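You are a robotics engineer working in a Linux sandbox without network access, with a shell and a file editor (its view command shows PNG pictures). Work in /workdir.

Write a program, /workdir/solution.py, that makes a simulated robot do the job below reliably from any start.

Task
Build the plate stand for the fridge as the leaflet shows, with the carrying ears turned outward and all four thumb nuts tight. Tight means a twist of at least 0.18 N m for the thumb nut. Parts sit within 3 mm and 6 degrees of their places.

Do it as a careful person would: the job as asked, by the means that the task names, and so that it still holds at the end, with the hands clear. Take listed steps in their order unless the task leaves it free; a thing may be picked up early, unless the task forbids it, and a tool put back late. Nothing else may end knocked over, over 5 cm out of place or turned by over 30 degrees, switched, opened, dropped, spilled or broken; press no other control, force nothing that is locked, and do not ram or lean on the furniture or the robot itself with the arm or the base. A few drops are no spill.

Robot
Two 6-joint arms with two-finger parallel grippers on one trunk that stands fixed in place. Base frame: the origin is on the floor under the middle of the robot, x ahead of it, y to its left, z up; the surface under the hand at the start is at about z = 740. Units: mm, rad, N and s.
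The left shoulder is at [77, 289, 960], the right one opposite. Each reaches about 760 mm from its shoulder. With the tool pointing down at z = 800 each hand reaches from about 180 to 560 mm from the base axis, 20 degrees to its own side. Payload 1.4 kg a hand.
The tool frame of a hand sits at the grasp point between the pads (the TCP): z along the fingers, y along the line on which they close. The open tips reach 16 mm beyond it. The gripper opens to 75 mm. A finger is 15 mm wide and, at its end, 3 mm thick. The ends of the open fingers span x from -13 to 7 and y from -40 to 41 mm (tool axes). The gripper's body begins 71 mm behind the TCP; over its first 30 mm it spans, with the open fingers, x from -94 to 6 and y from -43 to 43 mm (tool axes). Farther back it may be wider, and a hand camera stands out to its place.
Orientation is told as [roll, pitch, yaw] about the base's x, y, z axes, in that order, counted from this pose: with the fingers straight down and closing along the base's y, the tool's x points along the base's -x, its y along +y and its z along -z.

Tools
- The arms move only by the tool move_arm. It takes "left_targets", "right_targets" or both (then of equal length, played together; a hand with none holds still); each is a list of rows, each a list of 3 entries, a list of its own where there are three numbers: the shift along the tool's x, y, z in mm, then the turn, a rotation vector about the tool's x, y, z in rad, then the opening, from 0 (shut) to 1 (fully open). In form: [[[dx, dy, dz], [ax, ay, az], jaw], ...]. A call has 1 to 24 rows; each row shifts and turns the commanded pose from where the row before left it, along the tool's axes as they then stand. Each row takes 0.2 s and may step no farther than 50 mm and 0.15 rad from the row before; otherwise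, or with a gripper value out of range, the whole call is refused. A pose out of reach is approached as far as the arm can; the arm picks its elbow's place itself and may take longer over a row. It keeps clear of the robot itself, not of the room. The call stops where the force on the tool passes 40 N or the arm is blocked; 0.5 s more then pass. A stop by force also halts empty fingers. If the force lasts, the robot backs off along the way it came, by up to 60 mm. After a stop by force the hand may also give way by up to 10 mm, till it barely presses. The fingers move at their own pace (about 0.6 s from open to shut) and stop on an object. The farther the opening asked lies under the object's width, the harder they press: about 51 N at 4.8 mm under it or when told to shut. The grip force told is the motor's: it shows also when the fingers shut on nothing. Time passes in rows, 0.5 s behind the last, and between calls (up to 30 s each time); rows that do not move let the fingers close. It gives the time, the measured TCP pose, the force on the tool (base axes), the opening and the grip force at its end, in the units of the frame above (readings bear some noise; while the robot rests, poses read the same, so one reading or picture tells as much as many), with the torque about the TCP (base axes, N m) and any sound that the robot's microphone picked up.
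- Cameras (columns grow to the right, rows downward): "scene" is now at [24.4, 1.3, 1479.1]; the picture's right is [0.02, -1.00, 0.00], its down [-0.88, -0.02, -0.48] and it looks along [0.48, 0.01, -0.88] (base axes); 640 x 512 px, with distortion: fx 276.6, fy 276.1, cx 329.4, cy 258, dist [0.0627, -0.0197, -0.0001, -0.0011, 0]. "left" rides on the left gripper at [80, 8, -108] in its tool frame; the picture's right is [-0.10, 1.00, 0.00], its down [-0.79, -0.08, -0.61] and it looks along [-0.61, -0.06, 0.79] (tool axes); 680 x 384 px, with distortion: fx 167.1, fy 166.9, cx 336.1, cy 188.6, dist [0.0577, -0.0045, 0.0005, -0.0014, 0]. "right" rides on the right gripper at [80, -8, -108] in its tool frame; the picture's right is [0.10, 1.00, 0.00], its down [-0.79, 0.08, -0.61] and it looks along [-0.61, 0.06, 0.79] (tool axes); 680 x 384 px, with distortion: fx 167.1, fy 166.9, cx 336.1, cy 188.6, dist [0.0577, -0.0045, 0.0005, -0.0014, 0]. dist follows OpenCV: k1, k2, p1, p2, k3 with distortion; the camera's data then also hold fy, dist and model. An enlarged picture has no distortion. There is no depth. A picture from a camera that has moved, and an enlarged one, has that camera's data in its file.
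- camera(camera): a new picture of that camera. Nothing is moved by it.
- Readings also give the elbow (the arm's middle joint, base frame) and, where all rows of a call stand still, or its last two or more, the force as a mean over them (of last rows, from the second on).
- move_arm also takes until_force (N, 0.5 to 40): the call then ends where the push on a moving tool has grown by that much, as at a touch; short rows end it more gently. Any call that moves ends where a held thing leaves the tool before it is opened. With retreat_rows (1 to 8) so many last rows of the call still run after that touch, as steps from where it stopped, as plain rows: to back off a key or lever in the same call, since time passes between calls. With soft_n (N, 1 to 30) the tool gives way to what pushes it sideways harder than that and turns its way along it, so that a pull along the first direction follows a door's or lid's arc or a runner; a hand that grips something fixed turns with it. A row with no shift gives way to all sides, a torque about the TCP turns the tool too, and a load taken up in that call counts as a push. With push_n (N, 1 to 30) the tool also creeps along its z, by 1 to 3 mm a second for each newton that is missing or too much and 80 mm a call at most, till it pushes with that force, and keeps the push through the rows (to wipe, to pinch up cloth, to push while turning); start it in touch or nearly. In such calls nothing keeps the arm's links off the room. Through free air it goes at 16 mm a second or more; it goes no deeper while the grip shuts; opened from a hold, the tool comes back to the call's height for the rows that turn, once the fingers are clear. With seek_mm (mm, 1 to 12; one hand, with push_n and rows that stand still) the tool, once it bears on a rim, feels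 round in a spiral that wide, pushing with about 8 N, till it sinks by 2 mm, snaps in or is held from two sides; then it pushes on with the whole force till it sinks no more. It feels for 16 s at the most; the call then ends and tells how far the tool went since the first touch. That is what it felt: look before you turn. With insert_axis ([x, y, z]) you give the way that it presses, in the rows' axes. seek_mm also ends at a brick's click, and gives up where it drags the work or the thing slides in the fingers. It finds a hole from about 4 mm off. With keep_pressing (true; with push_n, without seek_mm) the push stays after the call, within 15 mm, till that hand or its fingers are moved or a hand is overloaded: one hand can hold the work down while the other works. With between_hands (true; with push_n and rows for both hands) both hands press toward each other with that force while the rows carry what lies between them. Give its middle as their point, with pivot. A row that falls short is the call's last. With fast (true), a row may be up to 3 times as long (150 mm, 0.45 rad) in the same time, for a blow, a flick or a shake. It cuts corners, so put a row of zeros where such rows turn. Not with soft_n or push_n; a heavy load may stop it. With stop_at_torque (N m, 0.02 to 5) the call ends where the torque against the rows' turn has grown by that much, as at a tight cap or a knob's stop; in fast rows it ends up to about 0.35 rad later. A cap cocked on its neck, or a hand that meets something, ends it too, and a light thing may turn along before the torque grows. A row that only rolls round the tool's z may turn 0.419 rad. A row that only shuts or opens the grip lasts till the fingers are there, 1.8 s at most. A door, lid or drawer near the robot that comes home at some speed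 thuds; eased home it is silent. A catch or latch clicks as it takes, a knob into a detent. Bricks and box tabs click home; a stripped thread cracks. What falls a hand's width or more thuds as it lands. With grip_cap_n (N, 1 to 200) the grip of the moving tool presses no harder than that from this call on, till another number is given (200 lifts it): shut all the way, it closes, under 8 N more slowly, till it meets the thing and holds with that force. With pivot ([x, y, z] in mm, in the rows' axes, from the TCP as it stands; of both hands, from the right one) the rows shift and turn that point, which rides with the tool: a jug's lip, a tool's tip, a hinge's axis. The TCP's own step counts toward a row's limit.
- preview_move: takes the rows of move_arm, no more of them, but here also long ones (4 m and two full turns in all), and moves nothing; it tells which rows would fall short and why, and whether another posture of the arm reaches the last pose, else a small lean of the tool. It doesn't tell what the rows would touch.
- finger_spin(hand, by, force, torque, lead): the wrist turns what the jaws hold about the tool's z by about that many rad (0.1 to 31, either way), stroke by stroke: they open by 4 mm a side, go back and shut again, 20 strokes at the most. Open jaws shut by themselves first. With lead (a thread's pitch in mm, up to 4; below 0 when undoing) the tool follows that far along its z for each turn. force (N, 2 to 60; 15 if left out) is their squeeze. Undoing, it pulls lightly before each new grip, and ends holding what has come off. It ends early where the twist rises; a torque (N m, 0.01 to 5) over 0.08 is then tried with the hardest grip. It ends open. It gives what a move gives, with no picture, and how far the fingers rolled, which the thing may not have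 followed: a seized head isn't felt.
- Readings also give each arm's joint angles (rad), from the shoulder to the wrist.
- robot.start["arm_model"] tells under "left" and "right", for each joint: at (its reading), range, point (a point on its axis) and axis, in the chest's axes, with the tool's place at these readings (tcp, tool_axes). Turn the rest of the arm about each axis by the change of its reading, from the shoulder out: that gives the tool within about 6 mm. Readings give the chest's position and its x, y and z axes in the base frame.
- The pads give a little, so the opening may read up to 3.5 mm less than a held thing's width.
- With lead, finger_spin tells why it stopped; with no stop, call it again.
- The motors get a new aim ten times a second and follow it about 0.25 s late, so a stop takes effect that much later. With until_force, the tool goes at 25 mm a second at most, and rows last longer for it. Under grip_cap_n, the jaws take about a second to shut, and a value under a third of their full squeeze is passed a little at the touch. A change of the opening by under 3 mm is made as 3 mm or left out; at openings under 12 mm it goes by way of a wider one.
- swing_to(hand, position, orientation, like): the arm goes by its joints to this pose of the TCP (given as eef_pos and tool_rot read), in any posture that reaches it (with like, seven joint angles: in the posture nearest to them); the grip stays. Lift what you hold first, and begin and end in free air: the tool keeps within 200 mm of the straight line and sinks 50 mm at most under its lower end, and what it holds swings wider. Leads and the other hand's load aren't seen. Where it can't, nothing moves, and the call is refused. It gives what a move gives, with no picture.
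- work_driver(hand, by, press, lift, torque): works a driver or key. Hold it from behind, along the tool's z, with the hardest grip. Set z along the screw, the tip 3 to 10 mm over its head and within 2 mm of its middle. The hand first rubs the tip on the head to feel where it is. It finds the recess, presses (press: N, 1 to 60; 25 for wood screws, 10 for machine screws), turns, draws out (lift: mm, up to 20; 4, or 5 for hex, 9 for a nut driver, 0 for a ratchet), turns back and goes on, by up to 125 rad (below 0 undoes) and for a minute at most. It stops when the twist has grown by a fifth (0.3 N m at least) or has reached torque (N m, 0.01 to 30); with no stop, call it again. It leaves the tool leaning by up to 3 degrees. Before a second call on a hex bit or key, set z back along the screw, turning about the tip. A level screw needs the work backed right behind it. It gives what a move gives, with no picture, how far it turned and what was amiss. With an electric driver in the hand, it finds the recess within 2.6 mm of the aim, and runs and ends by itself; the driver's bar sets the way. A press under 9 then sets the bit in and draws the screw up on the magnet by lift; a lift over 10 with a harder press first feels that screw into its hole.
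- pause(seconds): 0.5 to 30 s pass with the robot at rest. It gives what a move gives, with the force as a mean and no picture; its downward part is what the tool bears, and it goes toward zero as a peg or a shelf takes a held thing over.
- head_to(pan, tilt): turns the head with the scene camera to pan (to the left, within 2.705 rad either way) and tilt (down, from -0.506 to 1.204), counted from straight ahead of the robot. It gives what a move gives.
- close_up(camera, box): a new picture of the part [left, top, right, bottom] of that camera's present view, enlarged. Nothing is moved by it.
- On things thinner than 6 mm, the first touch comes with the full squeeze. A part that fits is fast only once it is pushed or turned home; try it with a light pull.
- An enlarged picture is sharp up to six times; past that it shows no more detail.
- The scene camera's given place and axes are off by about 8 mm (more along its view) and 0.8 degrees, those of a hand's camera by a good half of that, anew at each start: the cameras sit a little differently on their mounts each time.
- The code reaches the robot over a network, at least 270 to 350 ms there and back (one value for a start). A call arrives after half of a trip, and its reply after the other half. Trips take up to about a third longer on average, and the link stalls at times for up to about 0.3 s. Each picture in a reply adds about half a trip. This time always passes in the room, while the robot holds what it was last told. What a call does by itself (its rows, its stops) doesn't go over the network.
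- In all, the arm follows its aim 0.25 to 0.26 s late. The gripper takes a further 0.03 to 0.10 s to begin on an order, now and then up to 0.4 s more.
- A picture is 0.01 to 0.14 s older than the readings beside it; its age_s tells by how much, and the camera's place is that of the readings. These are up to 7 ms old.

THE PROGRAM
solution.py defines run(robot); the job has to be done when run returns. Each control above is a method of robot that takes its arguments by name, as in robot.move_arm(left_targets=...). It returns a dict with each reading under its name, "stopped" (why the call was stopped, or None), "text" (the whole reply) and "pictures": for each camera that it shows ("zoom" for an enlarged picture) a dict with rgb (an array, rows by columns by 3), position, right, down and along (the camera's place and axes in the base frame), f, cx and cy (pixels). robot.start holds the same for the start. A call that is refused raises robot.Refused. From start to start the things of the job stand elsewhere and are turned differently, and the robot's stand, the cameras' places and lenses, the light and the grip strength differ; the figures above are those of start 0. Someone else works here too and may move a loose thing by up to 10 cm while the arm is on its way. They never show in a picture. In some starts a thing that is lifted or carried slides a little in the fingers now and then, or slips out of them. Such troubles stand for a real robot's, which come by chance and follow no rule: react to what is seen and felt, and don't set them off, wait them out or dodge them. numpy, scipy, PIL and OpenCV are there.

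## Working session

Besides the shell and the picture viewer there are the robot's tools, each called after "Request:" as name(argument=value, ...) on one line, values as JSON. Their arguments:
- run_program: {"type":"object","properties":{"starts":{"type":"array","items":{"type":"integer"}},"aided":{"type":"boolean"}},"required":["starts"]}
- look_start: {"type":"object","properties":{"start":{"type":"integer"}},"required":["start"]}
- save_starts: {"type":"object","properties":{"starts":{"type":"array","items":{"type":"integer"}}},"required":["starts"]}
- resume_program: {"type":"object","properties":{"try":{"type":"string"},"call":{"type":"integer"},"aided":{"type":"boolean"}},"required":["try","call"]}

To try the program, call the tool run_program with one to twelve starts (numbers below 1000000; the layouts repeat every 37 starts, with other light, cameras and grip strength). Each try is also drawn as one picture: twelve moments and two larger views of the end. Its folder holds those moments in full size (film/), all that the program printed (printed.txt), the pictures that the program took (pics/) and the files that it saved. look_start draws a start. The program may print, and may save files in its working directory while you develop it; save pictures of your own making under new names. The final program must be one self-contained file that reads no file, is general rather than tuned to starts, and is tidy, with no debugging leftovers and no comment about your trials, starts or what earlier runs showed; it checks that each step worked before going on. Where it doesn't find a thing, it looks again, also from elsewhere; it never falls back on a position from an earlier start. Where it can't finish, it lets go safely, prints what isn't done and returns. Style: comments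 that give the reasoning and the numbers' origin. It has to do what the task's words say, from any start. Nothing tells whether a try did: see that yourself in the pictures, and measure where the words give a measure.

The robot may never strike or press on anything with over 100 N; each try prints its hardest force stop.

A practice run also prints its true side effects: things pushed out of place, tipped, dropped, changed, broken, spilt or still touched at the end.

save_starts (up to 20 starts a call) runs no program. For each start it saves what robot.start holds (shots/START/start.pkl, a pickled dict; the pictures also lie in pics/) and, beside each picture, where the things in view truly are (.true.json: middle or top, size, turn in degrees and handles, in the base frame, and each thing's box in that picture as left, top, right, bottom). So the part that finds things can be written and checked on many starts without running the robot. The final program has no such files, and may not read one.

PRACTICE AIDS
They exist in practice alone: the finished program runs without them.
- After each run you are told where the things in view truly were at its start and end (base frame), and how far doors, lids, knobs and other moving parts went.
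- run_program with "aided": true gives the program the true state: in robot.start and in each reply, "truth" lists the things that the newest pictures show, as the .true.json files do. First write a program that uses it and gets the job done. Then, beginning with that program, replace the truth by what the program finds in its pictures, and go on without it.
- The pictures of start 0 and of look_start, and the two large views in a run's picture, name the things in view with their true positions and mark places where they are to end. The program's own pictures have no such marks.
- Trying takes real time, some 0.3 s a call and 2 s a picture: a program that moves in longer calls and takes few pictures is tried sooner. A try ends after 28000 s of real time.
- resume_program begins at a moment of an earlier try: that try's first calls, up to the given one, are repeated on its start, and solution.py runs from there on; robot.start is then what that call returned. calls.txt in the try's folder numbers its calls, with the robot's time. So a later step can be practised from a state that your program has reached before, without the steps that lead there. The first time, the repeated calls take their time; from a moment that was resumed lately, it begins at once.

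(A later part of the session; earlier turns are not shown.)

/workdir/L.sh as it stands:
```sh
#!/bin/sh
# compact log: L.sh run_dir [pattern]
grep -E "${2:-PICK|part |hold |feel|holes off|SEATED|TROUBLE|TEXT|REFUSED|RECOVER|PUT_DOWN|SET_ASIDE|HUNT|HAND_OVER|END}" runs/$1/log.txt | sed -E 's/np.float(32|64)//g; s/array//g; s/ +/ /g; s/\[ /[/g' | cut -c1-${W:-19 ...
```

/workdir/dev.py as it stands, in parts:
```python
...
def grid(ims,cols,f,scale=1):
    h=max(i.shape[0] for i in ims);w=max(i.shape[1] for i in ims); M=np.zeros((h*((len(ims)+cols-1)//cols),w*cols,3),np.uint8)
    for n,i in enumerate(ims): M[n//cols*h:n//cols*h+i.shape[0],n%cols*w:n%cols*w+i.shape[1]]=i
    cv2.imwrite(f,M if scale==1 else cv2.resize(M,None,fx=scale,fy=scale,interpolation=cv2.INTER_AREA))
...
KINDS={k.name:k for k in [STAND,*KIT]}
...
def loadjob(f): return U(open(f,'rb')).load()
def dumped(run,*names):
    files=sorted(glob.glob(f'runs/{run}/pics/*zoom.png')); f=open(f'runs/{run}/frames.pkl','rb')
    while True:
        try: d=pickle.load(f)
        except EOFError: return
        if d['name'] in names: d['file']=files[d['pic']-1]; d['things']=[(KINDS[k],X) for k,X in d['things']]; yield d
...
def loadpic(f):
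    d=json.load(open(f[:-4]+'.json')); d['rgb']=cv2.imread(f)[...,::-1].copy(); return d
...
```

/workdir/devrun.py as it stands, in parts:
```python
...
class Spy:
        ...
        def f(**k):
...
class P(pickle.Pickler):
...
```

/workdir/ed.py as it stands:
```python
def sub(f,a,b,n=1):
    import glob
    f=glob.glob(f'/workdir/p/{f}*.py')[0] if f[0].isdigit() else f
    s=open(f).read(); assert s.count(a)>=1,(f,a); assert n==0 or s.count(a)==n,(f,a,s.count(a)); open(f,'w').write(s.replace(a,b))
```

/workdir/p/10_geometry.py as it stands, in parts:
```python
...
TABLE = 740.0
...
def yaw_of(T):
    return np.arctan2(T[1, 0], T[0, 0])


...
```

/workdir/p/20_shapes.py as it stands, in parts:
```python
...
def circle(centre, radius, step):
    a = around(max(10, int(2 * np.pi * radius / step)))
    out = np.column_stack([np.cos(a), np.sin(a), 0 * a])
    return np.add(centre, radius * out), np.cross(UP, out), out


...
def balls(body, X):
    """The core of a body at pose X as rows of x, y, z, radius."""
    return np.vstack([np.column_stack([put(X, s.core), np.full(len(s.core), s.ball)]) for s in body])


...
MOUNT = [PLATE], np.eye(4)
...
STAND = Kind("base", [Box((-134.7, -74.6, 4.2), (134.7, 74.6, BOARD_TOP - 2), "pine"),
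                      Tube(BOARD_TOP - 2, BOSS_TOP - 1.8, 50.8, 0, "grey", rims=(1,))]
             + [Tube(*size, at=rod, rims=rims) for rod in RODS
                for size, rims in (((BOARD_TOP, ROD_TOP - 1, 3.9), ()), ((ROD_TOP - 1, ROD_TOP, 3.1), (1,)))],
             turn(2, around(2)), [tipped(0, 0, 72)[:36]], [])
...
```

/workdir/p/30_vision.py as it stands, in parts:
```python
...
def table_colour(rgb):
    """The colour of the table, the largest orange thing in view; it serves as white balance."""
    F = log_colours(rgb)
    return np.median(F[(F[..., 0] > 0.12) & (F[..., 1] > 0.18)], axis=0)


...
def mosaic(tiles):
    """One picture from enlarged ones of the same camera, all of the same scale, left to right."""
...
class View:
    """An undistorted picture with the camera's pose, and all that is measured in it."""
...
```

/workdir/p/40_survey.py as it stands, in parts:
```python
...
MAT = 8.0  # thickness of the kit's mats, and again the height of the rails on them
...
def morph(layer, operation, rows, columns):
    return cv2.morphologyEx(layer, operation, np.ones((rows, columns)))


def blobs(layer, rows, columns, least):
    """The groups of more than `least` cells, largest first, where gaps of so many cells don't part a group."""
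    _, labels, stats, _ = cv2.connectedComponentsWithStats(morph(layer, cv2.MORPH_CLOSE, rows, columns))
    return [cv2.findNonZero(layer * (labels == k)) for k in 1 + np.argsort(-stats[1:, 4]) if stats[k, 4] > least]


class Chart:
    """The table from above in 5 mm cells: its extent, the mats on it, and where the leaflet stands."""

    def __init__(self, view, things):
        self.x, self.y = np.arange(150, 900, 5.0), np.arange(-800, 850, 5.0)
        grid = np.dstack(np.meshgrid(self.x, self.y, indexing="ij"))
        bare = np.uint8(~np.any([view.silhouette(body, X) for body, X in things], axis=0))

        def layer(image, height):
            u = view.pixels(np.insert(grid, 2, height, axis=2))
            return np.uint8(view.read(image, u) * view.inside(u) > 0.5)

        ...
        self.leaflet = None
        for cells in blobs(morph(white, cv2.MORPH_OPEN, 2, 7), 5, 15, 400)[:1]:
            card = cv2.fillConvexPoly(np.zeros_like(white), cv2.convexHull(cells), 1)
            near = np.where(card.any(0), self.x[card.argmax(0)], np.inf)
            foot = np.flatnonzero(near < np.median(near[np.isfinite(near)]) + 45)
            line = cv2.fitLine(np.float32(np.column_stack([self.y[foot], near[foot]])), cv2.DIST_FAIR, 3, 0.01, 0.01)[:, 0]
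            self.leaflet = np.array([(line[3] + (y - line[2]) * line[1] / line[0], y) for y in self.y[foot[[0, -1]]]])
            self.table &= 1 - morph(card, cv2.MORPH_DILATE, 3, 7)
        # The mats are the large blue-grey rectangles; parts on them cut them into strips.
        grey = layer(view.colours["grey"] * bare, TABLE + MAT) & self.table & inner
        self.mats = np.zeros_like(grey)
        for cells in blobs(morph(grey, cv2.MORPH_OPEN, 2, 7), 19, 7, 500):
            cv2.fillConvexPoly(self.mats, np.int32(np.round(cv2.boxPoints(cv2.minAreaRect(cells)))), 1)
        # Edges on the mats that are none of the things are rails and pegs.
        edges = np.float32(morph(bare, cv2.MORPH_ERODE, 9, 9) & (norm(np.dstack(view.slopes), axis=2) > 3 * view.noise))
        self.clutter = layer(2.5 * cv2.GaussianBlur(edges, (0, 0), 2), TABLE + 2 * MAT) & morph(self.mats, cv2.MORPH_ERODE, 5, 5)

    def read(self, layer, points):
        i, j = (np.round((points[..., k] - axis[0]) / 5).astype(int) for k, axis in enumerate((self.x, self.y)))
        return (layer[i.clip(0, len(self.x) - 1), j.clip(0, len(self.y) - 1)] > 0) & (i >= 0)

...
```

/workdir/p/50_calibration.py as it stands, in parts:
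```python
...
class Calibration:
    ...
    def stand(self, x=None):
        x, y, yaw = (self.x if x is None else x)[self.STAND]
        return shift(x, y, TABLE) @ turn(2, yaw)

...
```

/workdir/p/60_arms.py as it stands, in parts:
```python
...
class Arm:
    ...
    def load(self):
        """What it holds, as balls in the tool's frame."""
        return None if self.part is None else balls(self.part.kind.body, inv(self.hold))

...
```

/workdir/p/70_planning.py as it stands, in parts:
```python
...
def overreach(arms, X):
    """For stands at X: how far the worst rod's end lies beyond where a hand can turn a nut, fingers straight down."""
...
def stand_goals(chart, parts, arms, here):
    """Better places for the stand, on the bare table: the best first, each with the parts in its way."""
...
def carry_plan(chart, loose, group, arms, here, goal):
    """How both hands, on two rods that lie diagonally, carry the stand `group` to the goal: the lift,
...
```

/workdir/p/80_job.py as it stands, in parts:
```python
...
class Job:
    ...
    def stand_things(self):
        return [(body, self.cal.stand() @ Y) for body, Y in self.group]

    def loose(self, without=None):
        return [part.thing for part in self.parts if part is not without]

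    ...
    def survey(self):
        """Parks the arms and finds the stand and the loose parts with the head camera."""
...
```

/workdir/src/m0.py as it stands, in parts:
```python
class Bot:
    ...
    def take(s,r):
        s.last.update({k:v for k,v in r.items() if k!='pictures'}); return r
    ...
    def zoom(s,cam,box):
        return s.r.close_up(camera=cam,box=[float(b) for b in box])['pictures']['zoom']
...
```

```bash
cd /workdir && cat >> dev.py <<'EOF'
import os
def st(run,call):
    fs=sorted(int(f[:-4]) for f in os.listdir(f'/workdir/runs/{run}/st')); c=max([f for f in fs if f<=call] or fs[:1]); return loadjob(f'/workdir/runs/{run}/st/{c}.pkl')
def chartpic(job,extra=()):
    c=job.chart; im=np.dstack([c.table*90+c.mats*80+c.clutter*80]*3).astype(np.uint8); k=3
    im=cv2.resize(im,None,fx=k,fy=k,interpolation=cv2.INTER_NEAREST)
    for (b,X),col in [(t,(0,255,0)) for t in job.stand_things()+job.loose()]+[(t,(0,0,255)) for t in extra]:
        for p in balls(b,X): cv2.circle(im,(int((p[1]+802.5)/5*k),int((p[0]-147.5)/5*k)),max(1,int(p[3]/5*k)),col,1)
    return im[::-1,::-1][:,150:-120].copy()
EOF
cat > t_a.py <<'EOF'
from dev import *
ims=[]
for run,call in (('031_start31',36),('031_start31',155),('031_start32',29),('031_start32',150),('031_start32',188)):
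    job=st(run,call); here=job.cal.stand(); print(run,call,here[:2,3],'over',overreach(job.arms,here))
    G=list(itertools.islice(stand_goals(job.chart,job.parts,job.arms,here),30)); print(len(G))
    for goal,bl in G[:6]:
        plan=carry_plan(job.chart,[p.thing for p in job.parts if p not in bl],job.group,job.arms,here,goal)
        print(goal[:2,3],int(np.degrees(yaw_of(goal))),int(overreach(job.arms,goal)),[p.kind.name for p in bl],plan and plan[0])
    ims.append(chartpic(job,[(STAND.body,g) for g,_ in G[:1]]))
grid(ims,2,'o.png')
EOF
OMP_NUM_THREADS=1 python t_a.py
```

```text
031_start31 36 [417.77  29.43] over 56.13417478535132
0
031_start31 155 [417.83  29.7 ] over 56.581261584212314
0
031_start32 29 [492.86  26.99] over 103.23748017925539
0
031_start32 150 [493.27  26.84] over 103.47649035877942
2
[370. -80.] 0 86 ['thumb nut'] 45
[370. -80.] -179 86 ['thumb nut'] 18
031_start32 188 [493.27  26.84] over 103.47649035877942
2
[370. -80.] 0 86 ['thumb nut'] 45
[370. -80.] -179 86 ['thumb nut'] 18
```

View /workdir/o.png

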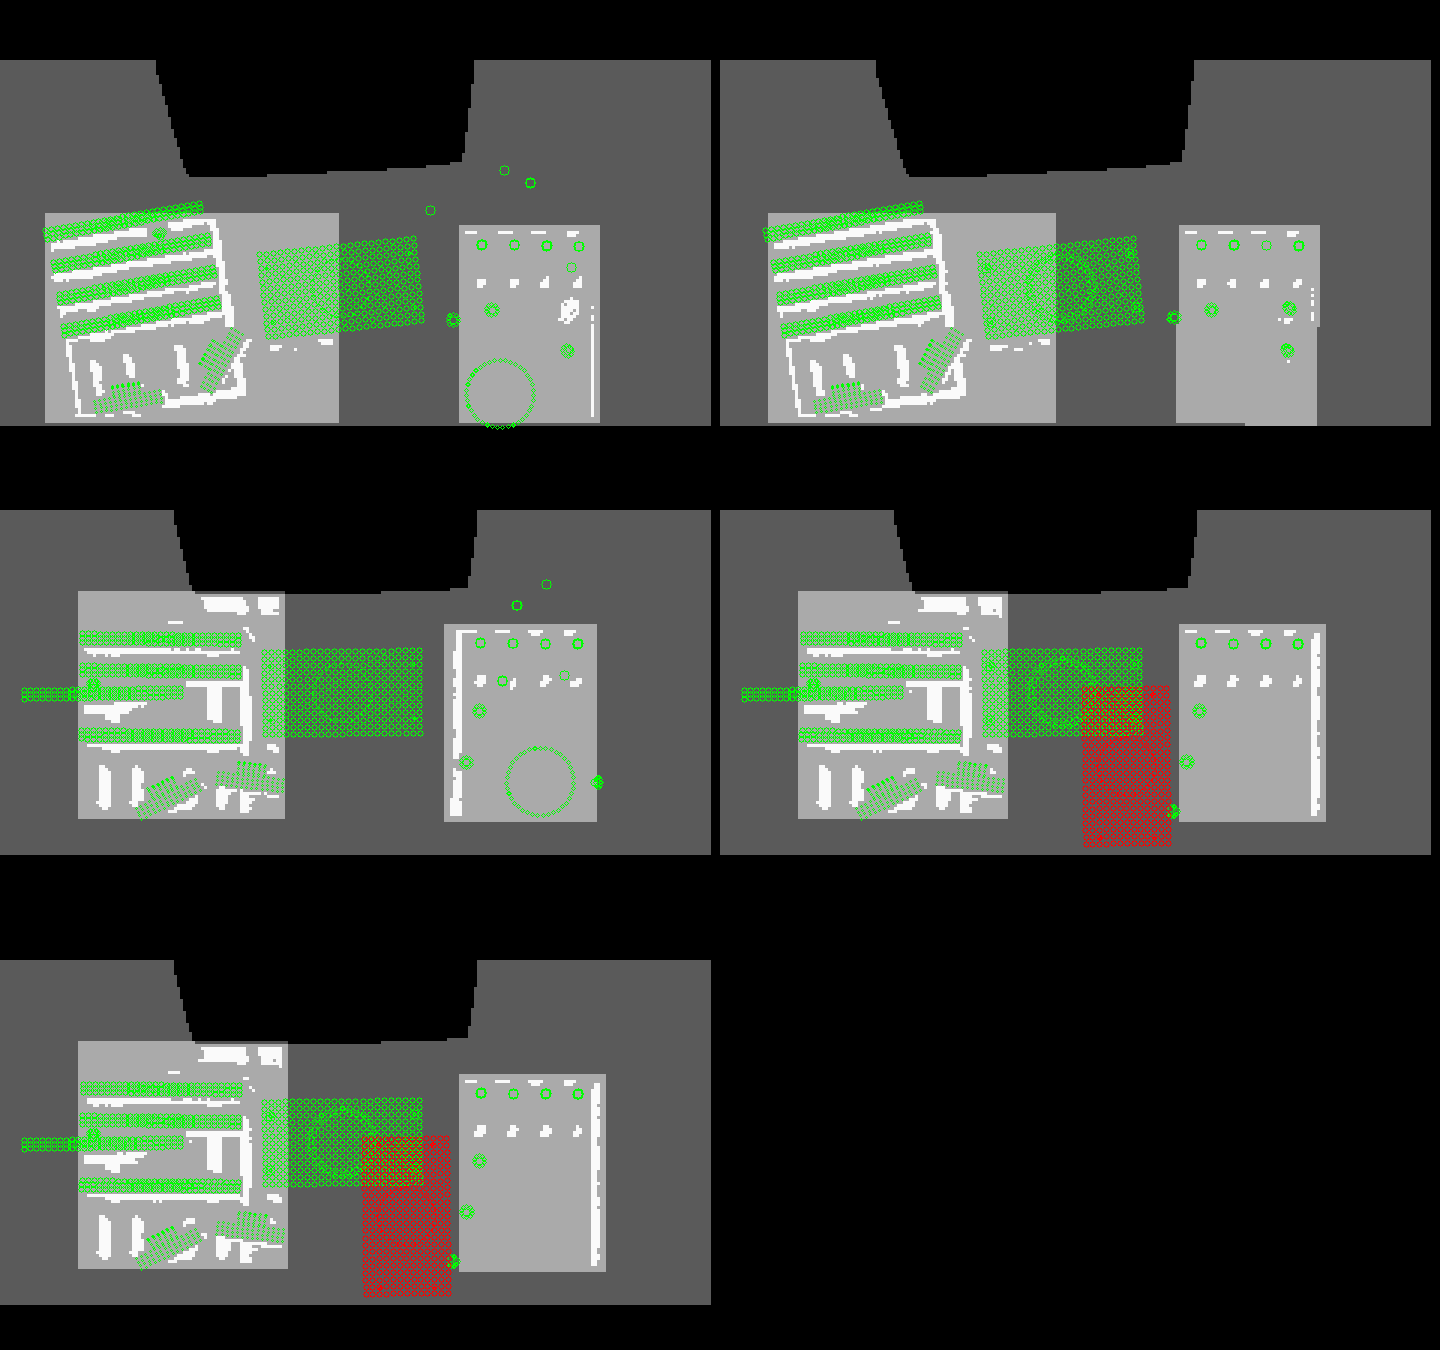

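```bash
cd /workdir && cat p/30_vision.py | sed -n 1,110p; cat t_sv3.py; ls runs/031_start31/ov | head -20
```

```text
# ------------------------------------------------------------------------------------ vision

def log_colours(rgb):
    """Per pixel: log red/green, log green/blue, log brightness. Light only shifts these."""
    L = np.log(cv2.GaussianBlur(rgb.astype(np.float32), (0, 0), 1.0) + 4)
    return np.dstack([L[..., 0] - L[..., 1], L[..., 1] - L[..., 2], L.mean(2)])


def table_colour(rgb):
    """The colour of the table, the largest orange thing in view; it serves as white balance."""
    F = log_colours(rgb)
    return np.median(F[(F[..., 0] > 0.12) & (F[..., 1] > 0.18)], axis=0)


def ramp(value, zero, one):
    return np.clip((value - zero) / (one - zero), 0, 1).astype(np.float32)


def local_mean(values, weights, radius):
    """For each pixel, the weighted mean over so many pixels round it; 0 where there is no weight."""
    total, weight = (cv2.GaussianBlur(cv2.resize(m, None, fx=1 / 8, fy=1 / 8, interpolation=cv2.INTER_AREA), (0, 0), radius / 8)
                     for m in (weights * values, weights))
    return cv2.resize(total / (weight + 0.03), values.shape[::-1])


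def frame_of(picture):
    u, _, v = np.linalg.svd(np.column_stack([picture[k] for k in ("right", "down", "along")]))
    T = shift(*picture["position"])
    T[:3, :3] = u @ v
    return T


def mosaic(tiles):
    """One picture from enlarged ones of the same camera, all of the same scale, left to right."""
    corners = np.round([(tiles[0]["cx"] - t["cx"], tiles[0]["cy"] - t["cy"]) for t in tiles])
    whole = dict(tiles[0], rgb=np.zeros((len(tiles[0]["rgb"]), int(corners[-1, 0]) + tiles[-1]["rgb"].shape[1], 3), np.uint8))
    for tile, (x, _) in zip(tiles, corners):
        k = whole["f"] / tile["f"]
        M = np.array([[k, 0, whole["cx"] - k * tile["cx"]], [0, k, whole["cy"] - k * tile["cy"]]])
        moved = cv2.warpAffine(tile["rgb"], M, whole["rgb"].shape[1::-1], flags=cv2.INTER_CUBIC, borderMode=cv2.BORDER_REPLICATE)
        whole["rgb"][:, int(x) + 8 * (x > 0):] = moved[:, int(x) + 8 * (x > 0):]
    return whole


class Fit:
    """A fitted pose X, the share of its outline that lies on edges, and what the picture says
    about it: `info` is the inverse covariance of a small twist of `frame`."""

    def __init__(self, X, pixels=np.empty((0, 2)), on_edge=np.empty(0), info=None, frame=None):
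        self.X, self.pixels, self.on_edge, self.info, self.frame = X, pixels, on_edge, info, frame
        self.count, self.good, self.colour = len(pixels), on_edge.sum() / max(len(pixels), 1), 0.0

    @property
    def explained(self):
        """The length of outline on edges less that off them, in cells of 8 pixels, so that no edge counts twice."""
        on, off = (len(np.unique(self.pixels[which] // 8, axis=0)) for which in (self.on_edge > 0.3, self.on_edge <= 0.3))
        return on - off


class View:
    """An undistorted picture with the camera's pose, and all that is measured in it."""

    # Brightness and two colour differences: pine on the table differs in colour only.
    MIX = np.array([[0.33, 0.34, 0.33], [1.6, -1.6, 0], [0.6, 0.6, -1.2]], np.float32)

    def __init__(self, picture, camera, white, screens=()):
        self.rgb, self.camera, self.screens = picture["rgb"], camera, list(screens)
        self.f, self.c = picture["f"], np.array([picture["cx"], picture["cy"]])
        self.size = np.array(self.rgb.shape[1::-1])
        # The root evens out edge strength between light and dark things.
        soft = cv2.GaussianBlur(self.rgb.astype(np.float32), (0, 0), 0.8)
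        self.image = 20 * np.sqrt(soft + 8) @ self.MIX.T
        self.slopes = [cv2.Sobel(self.image, -1, d, 1 - d, scale=1 / 8) for d in (1, 0)]
        self.noise = max(1.0, np.median(norm(np.dstack(self.slopes)[::4, ::4], axis=2)))
        self.free = np.ones(self.rgb.shape[:2], np.float32)
        for body, X in self.screens:
            self.free[self.silhouette(body, X, 2)] = 0
        self.colours = self.classify(white)
        self.strength = None

    def classify(self, white):
        """How much each pixel looks like each material (0 to 1). The limits lie half way
        between the materials' measured colours, counted from that of the table."""
        red, yellow, light = np.moveaxis(log_colours(self.rgb) - white, 2, 0)
        wood = ramp(red, -0.14, -0.08) * ramp(yellow, -0.18, -0.10) * ramp(red, 0.2, 0.12)
        if wood.mean() > 0.05:
            light = light - np.clip(np.median(light[wood > 0.5]), -0.3, 0.3)
        # The light falls off across the table by as much as white differs from the mats.
        lighting = local_mean(light, wood * ramp(yellow, 0.10, 0.03) * self.free, 96)
        green = ramp(red, -0.40, -0.52)
        grey = ramp(yellow, -0.12, -0.20) * (1 - green)
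        # Steel is only 0.05 to 0.1 warmer than the mats, so it is counted from the coldest large grey
        # thing in view, and then from that thing's colour round about.
        warmth = cv2.GaussianBlur(red + yellow, (0, 0), 1.5)
        dull = (grey * self.free > 0.9) & (light < 0) & (light > -1.3)
        warmth -= np.clip(np.percentile(warmth[dull], 25), -0.7, -0.55) if dull.mean() > 0.03 else -0.62
        warmth -= local_mean(warmth, np.float32(dull & (abs(warmth) < 0.04)), 24)
        maps = dict(wood=wood, green=green, grey=grey, pine=wood * ramp(yellow, 0.03, 0.10),
                    steel=grey * ramp(warmth, 0.02, 0.045),
                    white=grey * ramp(light - lighting, -0.14, 0.12), black=ramp(light, -0.7, -1.0) * (1 - green))
        return {name: m * self.free for name, m in maps.items()}

    def move(self, change):
        """Takes the camera, and the hand that it rides on, to be elsewhere."""
        self.camera, self.screens = change @ self.camera, [(body, change @ X) for body, X in self.screens]

    def pixels(self, points):
        local = put(inv(self.camera), points)
        return self.c + self.f * local[..., :2] / np.maximum(local[..., 2:], 1.0)

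exec(open('/workdir/dev.py').read())
for run in sys.argv[1:]:
    t0=time.time(); P=mosaic([loadpic(f) for f in sorted(glob.glob(f'runs/{run}/pics/*zoom.png'))[:3]]); white=table_colour(P['rgb'])
    v=View(P,frame_of(P),white,[MOUNT]); B=find_stand(v,[]).X; print('z %.0f'%B[2,3],end=' '); L=shift(*B[:2,3],TABLE)@turn(2,yaw_of(B)); v=View(P,L@inv(B)@frame_of(P),white,[MOUNT]); B=L
    chart=Chart(v,[(STAND.body,B)]); parts=search(v,chart,B,[(STAND.body,B)],KIT)
    print(run,'edge',chart.edge,[sum(p.kind is k for p in parts) for k in KIT],[(p.kind.name[:2],*map(int,p.centre[:2]),round(p.good,2)) for p in parts if p.centre[0]<215 or p.good<.62],flush=True)
0008_survey.jpg
0010_stand.jpg
0012_stand.jpg
0014_stand.jpg
0016_stand.jpg
0019_stand.jpg
0021_stand.jpg
0023_stand.jpg
0025_stand.jpg
0028_closer.jpg
0030_closer.jpg
0032_closer.jpg
0036_survey.jpg
0038_part.jpg
0043_hold.jpg
0046_hold.jpg
0047_stand.jpg
0049_stand.jpg
0052_hold.jpg
0053_stand.jpg
```

```bash
cd /workdir && cat > mk_sv.py <<'EOF'
from dev import *
import multiprocessing as mp
def one(run):
    out=[]
    try:
        files=sorted(glob.glob(f'runs/{run}/pics/*zoom.png')); D=list(dumped(run,'survey'))
        for d in [D[k] for k in sorted({0,1,len(D)//2,len(D)-1}) if k<len(D)]:
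            i=files.index(d['file']); P=mosaic([loadpic(f) for f in files[i-2:i+1]])
            white=table_colour(P['rgb'])
            try: white=st(run,0).rig.whites['scene']
            except Exception: pass
            out.append(dict(run=run,call=d['call'],P=P,camera=d['camera'],white=white,things=[(k.name,X) for k,X in d['things']],screens=d['screens']))
    except Exception as e: print(run,repr(e))
    return out
runs=[r.split('/')[1] for r in sorted(glob.glob('runs/02[4-9]_*')+glob.glob('runs/03[01]_*'))]
S=sum(map(one,runs),[]); pickle.dump(S,open('surveys.pkl','wb')); print(len(S),len(runs))
EOF
OMP_NUM_THREADS=1 python mk_sv.py; ls -la surveys.pkl
cat > t_a.py <<'EOF'
from dev import *
S=pickle.load(open('surveys.pkl','rb')); ims=[]
for s in S:
    if s['run'] in('031_start31','031_start32') and s['call'] in (36,29):
        v=View(s['P'],s['camera'],s['white'],[MOUNT]); ims.append(v.rgb[...,::-1]); ims.append(np.uint8(np.dstack([v.colours[k] for k in ('grey','green','wood')])*255))
grid(ims,2,'o.png',0.5)
EOF
OMP_NUM_THREADS=1 python t_a.py
```

```text
154 53
-rw-r--r-- 1 agent agent 347984264 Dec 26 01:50 surveys.pkl
```

View /workdir/o.png

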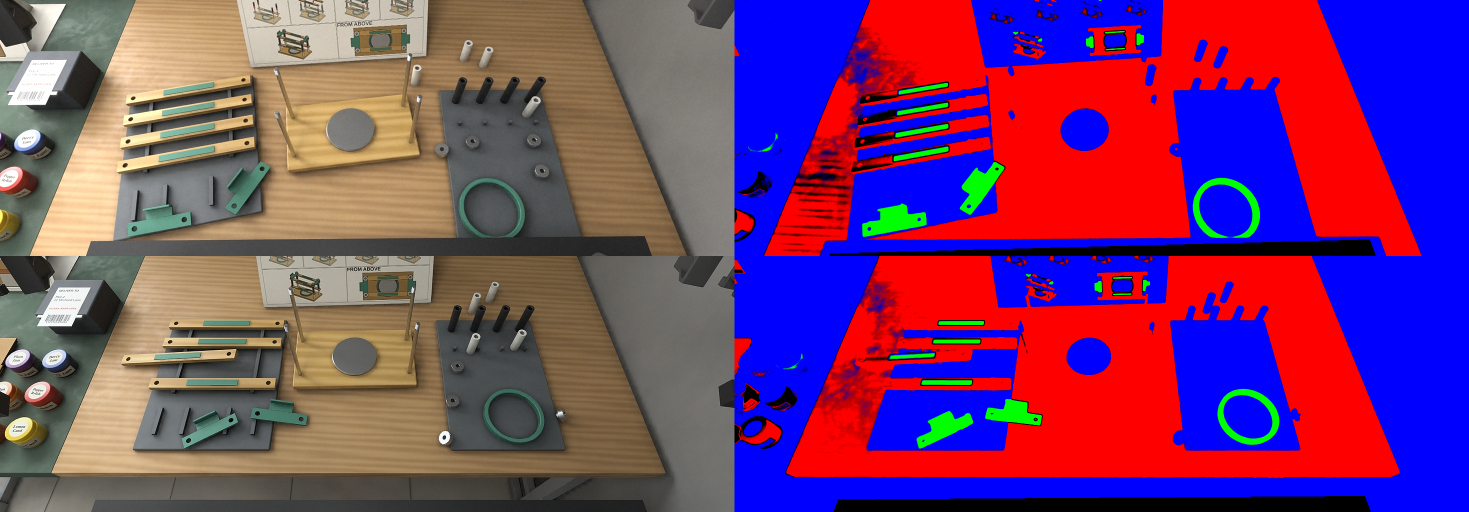

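```bash
cd /workdir && cp -r p p_bak8 && cat > e1.py <<'EOF'
exec(open('ed.py').read())
sub('40','''class Chart:
    """The table from above''','''def best_rectangle(score):
    """The corners of the rectangle of cells, at any angle and within 60 cells of the score's peak, in which it sums highest."""
    peak, options = cv2.minMaxLoc(cv2.GaussianBlur(score, (0, 0), 12))[3], []
    for angle in range(-45, 45):
        M = cv2.getRotationMatrix2D(peak, angle, 1)
        M[:, 2] += 60 - np.array(peak)
        window, spans = cv2.warpAffine(score, M, (120, 120)), [(50, 70), (50, 70)]
        for axis in (0, 1, 0, 1):
            sums = np.r_[0, window.take(range(*spans[1 - axis]), 1 - axis).sum(1 - axis).cumsum()]
            spans[axis] = sums[:60].argmin(), 61 + sums[61:].argmax()
        (top, bottom), (left, right) = spans
        corners = np.array([(left, top, 1), (right - 1, top, 1), (right - 1, bottom - 1, 1), (left, bottom - 1, 1)])
        options.append((np.ptp(sums[[left, right]]), corners @ cv2.invertAffineTransform(M).T))
    return np.int32(max(options, key=lambda option: option[0])[1].round())


class Chart:
    """The table from above''')
sub('40','''        # The mats are the large blue-grey rectangles; parts on them cut them into strips.
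        grey = layer(view.colours["grey"] * bare, TABLE + MAT) & self.table & inner
        self.mats = np.zeros_like(grey)
        for cells in blobs(morph(grey, cv2.MORPH_OPEN, 2, 7), 19, 7, 500):
            cv2.fillConvexPoly(self.mats, np.int32(np.round(cv2.boxPoints(cv2.minAreaRect(cells)))), 1)
''','''        # The mats are the large blue-grey rectangles; parts on them cut them into strips.
        grey = layer(view.colours["grey"] * bare, TABLE + MAT) & self.table & inner
        grey = morph(morph(grey, cv2.MORPH_OPEN, 2, 7), cv2.MORPH_CLOSE, 19, 7)
        score = np.float32(np.where(grey, 1, -0.05 - layer(view.colours["wood"] * bare, TABLE + MAT)))
        self.mats = np.zeros_like(grey)
        for _ in range(2):
            mat = cv2.fillConvexPoly(np.zeros_like(grey), best_rectangle(score), 1)
            self.mats |= mat * ((mat & grey).sum() > 500)
            score[mat > 0] = -1
''')
EOF
cat > t_mat.py <<'EOF'
from dev import *
S=pickle.load(open('surveys.pkl','rb')); R={}
for s in S[int(sys.argv[2])::2]:
    v=View(s['P'],s['camera'],s['white'],[MOUNT]); things=[(KINDS[k].body,X) for k,X in s['things']]
    for n,th in enumerate((things,things[:1])[:1+(s['call']<12)]):
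        c=Chart(v,th); out=[]
        for cells in sorted(blobs(c.mats,1,1,10),key=lambda b:-b[:,0,0].mean()):
            (u,w),(a,b),ang=cv2.minAreaRect(cells)
            if ang>45: a,b,ang=b,a,ang-90
            out+=[round(150+5*w),round(-800+5*u),round(5*b),round(5*a),round(ang)]
        R[s['run'],s['call'],n]=out
pickle.dump(R,open(f'mat_{sys.argv[1]}{sys.argv[2]}.pkl','wb'))
EOF
export OMP_NUM_THREADS=1; python t_mat.py old 0 & python t_mat.py old 1; wait; python e1.py; python t_mat.py new 0 & python t_mat.py new 1; wait
cat > t_mat2.py <<'EOF'
import pickle,numpy as np
L=lambda n:{**pickle.load(open(f'mat_{n}0.pkl','rb')),**pickle.load(open(f'mat_{n}1.pkl','rb'))}
O,N=L('old'),L('new')
for name,R in (('old',O),('new',N)):
    A=np.array([r for r in R.values() if len(r)==10]); med=np.median(A,0); print(name,len(R),len(A),med)
    bad=[k for k,r in R.items() if len(r)!=10 or (abs(np.array(r)-med)[[2,3,7,8]]>(45,20,35,20)).any()]; print(len(bad))
for k in sorted(bad)[:40]: print(k,N[k],O[k])
EOF
python t_mat2.py
```

```text
old 207 198 [ 385.   365.   335.   280.     0.   390.5 -246.5  325.   230.     0. ]
93
new 207 207 [ 380.  370.  325.  275.    0.  370. -238.  325.  225.    0.]
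32
('024_start21', 8, 1) [298, 325, 295, 270, 0, 329, -274, 368, 233, -2] [345, 325, 310, 270, 0, 350, -270, 330, 265, -2]
('027_start63', 8, 0) [360, 390, 420, 270, 0, 402, -235, 325, 230, 0] [385, 398, 380, 285, 0, 425, -235, 370, 230, 0]
('027_start63', 8, 1) [360, 390, 420, 270, 0, 402, -235, 325, 230, 0] [385, 398, 380, 285, 0, 425, -232, 370, 255, 0]
('027_start64', 8, 0) [388, 345, 332, 275, -4, 332, -278, 365, 225, 0] [390, 344, 336, 280, -4, 395, -273, 400, 235, 0]
('027_start71', 8, 0) [380, 365, 308, 277, -6, 360, -278, 420, 225, 0] [378, 362, 303, 281, -6, 385, -338, 380, 345, 0]
('027_start71', 8, 1) [377, 362, 304, 271, -6, 362, -278, 425, 225, 0] [378, 362, 303, 281, -6, 425, -325, 460, 370, 0]
('028_start50', 8, 0) [485, 390, 338, 272, -6, 428, -228, 385, 225, 0] [479, 20, 519, 1041, -1]
('028_start50', 8, 1) [485, 390, 338, 272, -6, 430, -228, 390, 225, 0] [470, 17, 470, 1045, 0]
('028_start58', 8, 1) [297, 312, 295, 275, 0, 326, -289, 363, 233, -2] [345, 312, 310, 275, 0, 348, -285, 315, 260, 0]
('028_start64', 53, 0) [370, 350, 337, 276, -4, 326, -274, 363, 233, -2] [370, 350, 336, 281, -4, 348, -272, 325, 235, -2]
('028_start68', 32, 0) [326, 351, 406, 278, -10, 335, -282, 370, 225, 0] [364, 332, 354, 360, -2, 358, -285, 325, 230, 0]
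('028_start68', 48, 0) [286, 349, 322, 281, -9, 335, -282, 370, 225, 0] [364, 332, 354, 360, -2, 358, -285, 325, 230, 0]
('028_start68', 57, 0) [286, 348, 326, 287, -10, 335, -282, 370, 225, 0] [364, 332, 354, 360, -2, 358, -285, 325, 230, 0]
('029_start50', 8, 0) [485, 390, 338, 272, -6, 428, -228, 385, 225, 0] [485, 20, 510, 1050, 0]
('029_start50', 8, 1) [485, 390, 338, 272, -6, 430, -228, 390, 225, 0] [470, 17, 470, 1045, 0]
('029_start58', 39, 0) [331, 317, 373, 277, 2, 328, -282, 355, 225, 0] [357, 312, 325, 275, 0, 350, -285, 320, 230, 0]
('029_start58', 45, 0) [331, 315, 373, 282, 2, 328, -282, 355, 225, 0] [357, 312, 325, 275, 0, 350, -285, 320, 230, 0]
('029_start68', 48, 0) [286, 345, 326, 282, -10, 332, -282, 365, 225, 0] [362, 328, 355, 372, -2, 357, -282, 325, 235, 2]
('030_start42', 71, 0) [298, 300, 295, 270, 0, 330, -332, 365, 232, -1] [347, 302, 315, 275, 0, 353, -334, 325, 238, -2]
('030_start48', 8, 0) [355, 445, 309, 275, -4, 332, -168, 365, 225, 0] [352, 445, 306, 280, -3, 355, -170, 320, 230, 0]
('030_start48', 8, 1) [353, 447, 302, 274, -3, 332, -170, 365, 230, 0] [352, 445, 306, 280, -3, 356, -153, 350, 301, -5]
('030_start48', 79, 0) [350, 438, 307, 274, -3, 332, -175, 365, 230, 0] [353, 440, 306, 280, -3, 355, -258, 330, 395, 0]
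('030_start50', 8, 0) [485, 390, 338, 272, -6, 425, -228, 380, 225, 0] [479, 20, 519, 1041, -1]
('030_start50', 8, 1) [485, 390, 338, 272, -6, 430, -228, 390, 225, 0] [470, 17, 470, 1045, 0]
('030_start58', 8, 1) [297, 312, 295, 275, 0, 326, -289, 363, 233, -2] [345, 312, 310, 275, 0, 348, -285, 315, 260, 0]
('031_start31', 8, 1) [355, 367, 300, 270, -11, 332, -278, 365, 225, 0] [356, 367, 305, 286, -12, 352, -270, 335, 250, -2]
('031_start31', 36, 0) [286, 348, 326, 287, -10, 332, -282, 365, 225, 0] [367, 277, 345, 485, 0, 358, -285, 325, 230, 0]
('031_start33', 30, 0) [367, 437, 442, 276, 2, 400, -188, 330, 225, 0] [393, 435, 400, 280, 2, 400, -188, 330, 225, 0]
('031_start33', 333, 0) [367, 437, 442, 276, 2, 398, -188, 325, 225, 0] [391, 435, 404, 280, 2, 397, -187, 335, 235, 2]
('031_start95', 47, 0) [331, 340, 372, 272, 7, 328, -282, 355, 225, 0] [353, 340, 340, 282, 8, 348, -285, 315, 230, 0]
('031_start95', 203, 0) [330, 340, 375, 277, 8, 328, -282, 355, 225, 0] [351, 340, 342, 283, 8, 398, -277, 426, 245, -3]
('031_start95', 772, 0) [330, 340, 375, 277, 8, 298, -282, 295, 225, 0] [351, 340, 342, 283, 8, 350, -285, 320, 230, 0]
```

```bash
cd /workdir && cat > e1.py <<'EOF'
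exec(open('ed.py').read())
sub('40','''        grey = layer(view.colours["grey"] * bare, TABLE + MAT) & self.table & inner
        grey = morph(morph(grey, cv2.MORPH_OPEN, 2, 7), cv2.MORPH_CLOSE, 19, 7)
        score = np.float32(np.where(grey, 1, -0.05 - layer(view.colours["wood"] * bare, TABLE + MAT)))
''','''        grey, wood = (layer(view.colours[colour] * bare, TABLE + MAT) for colour in ("grey", "wood"))
        grey = morph(grey & self.table & inner & (self.x > self.edge + 10)[:, None], cv2.MORPH_OPEN, 2, 7)
        # Wood between two strips may be a bar, so it counts little against a mat.
        score = np.float32(grey - 0.02 - wood * (1 - 0.75 * morph(grey, cv2.MORPH_CLOSE, 19, 7)))
''')
EOF
export OMP_NUM_THREADS=1; python e1.py; python t_mat.py new 0 & python t_mat.py new 1; wait; python t_mat2.py
```

```text
old 207 198 [ 385.   365.   335.   280.     0.   390.5 -246.5  325.   230.     0. ]
93
new 207 207 [ 383.  371.  325.  275.    0.  388. -238.  320.  225.    0.]
2
('031_start31', 258, 0) [360, 360, 393, 274, -10, 355, -282, 320, 225, 0] [370, 298, 401, 452, -6, 355, -282, 330, 235, 0]
('031_start31', 360, 0) [362, 370, 396, 275, -11, 355, -282, 320, 225, 0] [384, 302, 437, 453, -7, 355, -282, 330, 235, 0]
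```

```bash
cd /workdir && W=260 ./L.sh 031_start27 "." | awk -F'[][ ]' '$2>=684 && $2<=724' | cut -c1-260; ls runs/031_start27/ov | awk -F_ '$1>=684 && $1<=724' | tr '\n' ' '
```

```text
[685 t1981] survey [351.57 -0.32] -93 [('th', 184, -202, 753, 55, (0.73))]
[685 t1981] STATE saved; cpu 646
[685 t1981] PICK right thumb nut [184.53 -202.12 753.51]
[686 t2004] travel right [198.46 -222.73 824.24] off [-3.6 0.35 0.25]
[687 t2006] straight [188.87 -212.01 791.15] off [-0.97 0.41 1.46] 0.2 deg F [-0.1 -0.2 1.1]
[688 t2008] straight [183.96 -203.52 763.86] off [-0.56 0.38 1.2 ] 0.2 deg F [1.2 -1.6 4.4]
[690 t2012] straight [183.96 -203.52 788.86] off [1.86 -0.14 0.57] 0.8 deg F [0. 1.1 -1.1]
[691 t2012] hold right 25.3 good 0.54 n 96 vs grip [-5.16 -1.85 -0.58 0.04 -4.4 -0.43] 
[691 t2012] picked pitch 71
[691 t2012] HAND_OVER
[691 t2012] TROUBLE in hand_over the thumb nut can't be passed from hand to hand [0.25 0.54 0.54 0.54 0.53 0.38]
[691 t2012] RECOVER
[692 t2030] travel right [330. -400. 1170.] off [0.58 -3.8 1.1 ]
[695 t2030] survey [351.64 -0.26] -93 []
[695 t2030] PUT_DOWN
[696 t2039] travel right [184.75 -203.22 791.34] off [-0.05 2.46 0.45]
[697 t2039] hold right 25.1 good 0.00 n 0 vs grip [-5.16 -1.85 -0.58 0.04 -4.4 -0.43] 
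[698 t2042] straight [184.75 -203.22 772.34] off [0.14 0.69 0.85] 0.1 deg F [0.6 -0.6 0.5]
[699 t2044] straight [184.75 -203.22 765.34] off [0.04 0.54 2.81] 0.2 deg F [-1. -0.1 6.8]
[699 t2044] LET_GO
[701 t2048] straight [184.75 -203.22 831.34] off [2.2 -0.54 1.67] 0.6 deg F [0.9 0.7 -1.6]
[701 t2048] STATE saved; cpu 673
[701 t2048] PICK right thumb nut [184.53 -202.12 753.51]
[702 t2061] travel right [198.46 -222.73 824.24] off [-2.68 0.26 0.06]
[703 t2064] straight [189.28 -212.05 791.06] off [-0.76 -1.43 -0.51] 0.1 deg F [0.6 -0.3 0.3]
[704 t2066] straight [183.96 -203.52 763.86] off [-0.14 -0.8 0.92] 0.1 deg F [0.7 -2.2 3.3]
[706 t2069] straight [183.96 -203.52 788.86] off [0.55 1.11 1.66] 0.5 deg F [0.3 -1.2 -2.4]
[707 t2069] hold right 25.3 good 0.48 n 109 vs grip [2.04 -1.47 1.75 -0.03 -3.1 0.19] 
[707 t2069] picked pitch 72
[707 t2069] PUT_DOWN
[709 t2089] travel right [302.04 4.07 958.83] off [1.47 1.24 3.78]
[710 t2089] hold right 25.3 good 0.52 n 161 vs grip [3.95 -1.94 0.24 -0.04 -3.51 0.11] 
[711 t2092] straight [301.93 4.55 942.25] off [-0.17 0.49 1.52] 0.7 deg F [0. 0.3 0.5]
[712 t2094] straight [301.93 4.55 935.25] off [0.26 -0.03 0.86] 0.5 deg F [0. 0.1 0.2]
[712 t2094] LET_GO
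[713 t2095] TEXT move_arm time: 2095.1 | left_eef_pos: [338.1, 407.4, 1207.4] | left_contact_force: [-0.1, 0.2, 0.1] | left_mean force: [0.15, 0.25, 0.09] | left_wrist_torque: [0.0, -0.01, 0.0] | left_opening: 37.8 | left_gripper_force: 0.0 | right_eef_pos: [3
[714 t2098] straight [301.93 4.55 1001.25] off [1.21 -0.77 2.26] 0.8 deg F [0.3 0.2 -0.7]
[714 t2098] STATE saved; cpu 691
[714 t2098] PICK left thumb nut [306.72 2.33 922.5 ]
[716 t2107] travel right [330. -400. 1170.] off [0.88 -1.4 0.98]
[717 t2113] TEXT STRAYED left [-2.16 12.64 -7.75 84.06 1.96 -14.15] [0.99 0.58 0.94 1.4 1.54 -0.65] time: 2112.6 | left_eef_pos: [312.2, -41.8, 1010.8] | left_contact_force: [-1.4, 2.7, -1.2] | right_eef_pos: [337.8, -406.4, 1175.2] | right_contact_force: [0.0
[719 t2116] travel left [306.72 2.33 1000. ] off [9.52 -14.49 -2.66]
[720 t2116] TROUBLE in see_part the thumb nut isn't where it was [0.25 0.23 0.13 0.24 0.24 0.15]
[720 t2116] RECOVER
[721 t2120] straight [306.72 2.33 1000. ] off [10.5 -15.59 -1.81] 4.5 deg F [-2.3 1.8 -1. ]
[722 t2125] travel left [330. 400. 1170.] off [-0.06 -4.21 1.22]
0685_survey.jpg 0691_hold.jpg 0695_survey.jpg 0697_hold.jpg 0707_hold.jpg 0710_hold.jpg 0720_bad_see_part.jpg 
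```

```bash
cd /workdir && grep -a "^\[713" runs/031_start27/log.txt | grep -o "right_opening.*" | cut -c1-400; python - <<'EOF'
import cv2,numpy as np
d='runs/031_start27/ov/'
from dev import grid
ims=[cv2.imread(d+f) for f in '0691_hold.jpg 0707_hold.jpg 0710_hold.jpg 0720_bad_see_part.jpg'.split()]
grid(ims,2,'o.png',0.8)
import glob
fs=sorted(glob.glob(d+'*survey.jpg')); a=cv2.imread(d+'0685_survey.jpg'); b=cv2.imread([f for f in fs if f>d+'0721'][0])
grid([a,b],1,'o2.png',0.9)
EOF
```

```text
right_opening: 36.2 | right_gripper_force: 0.0 | right joints allow a turn about the tool's z of: [4.014, 0.0] |  | heard: thud
```

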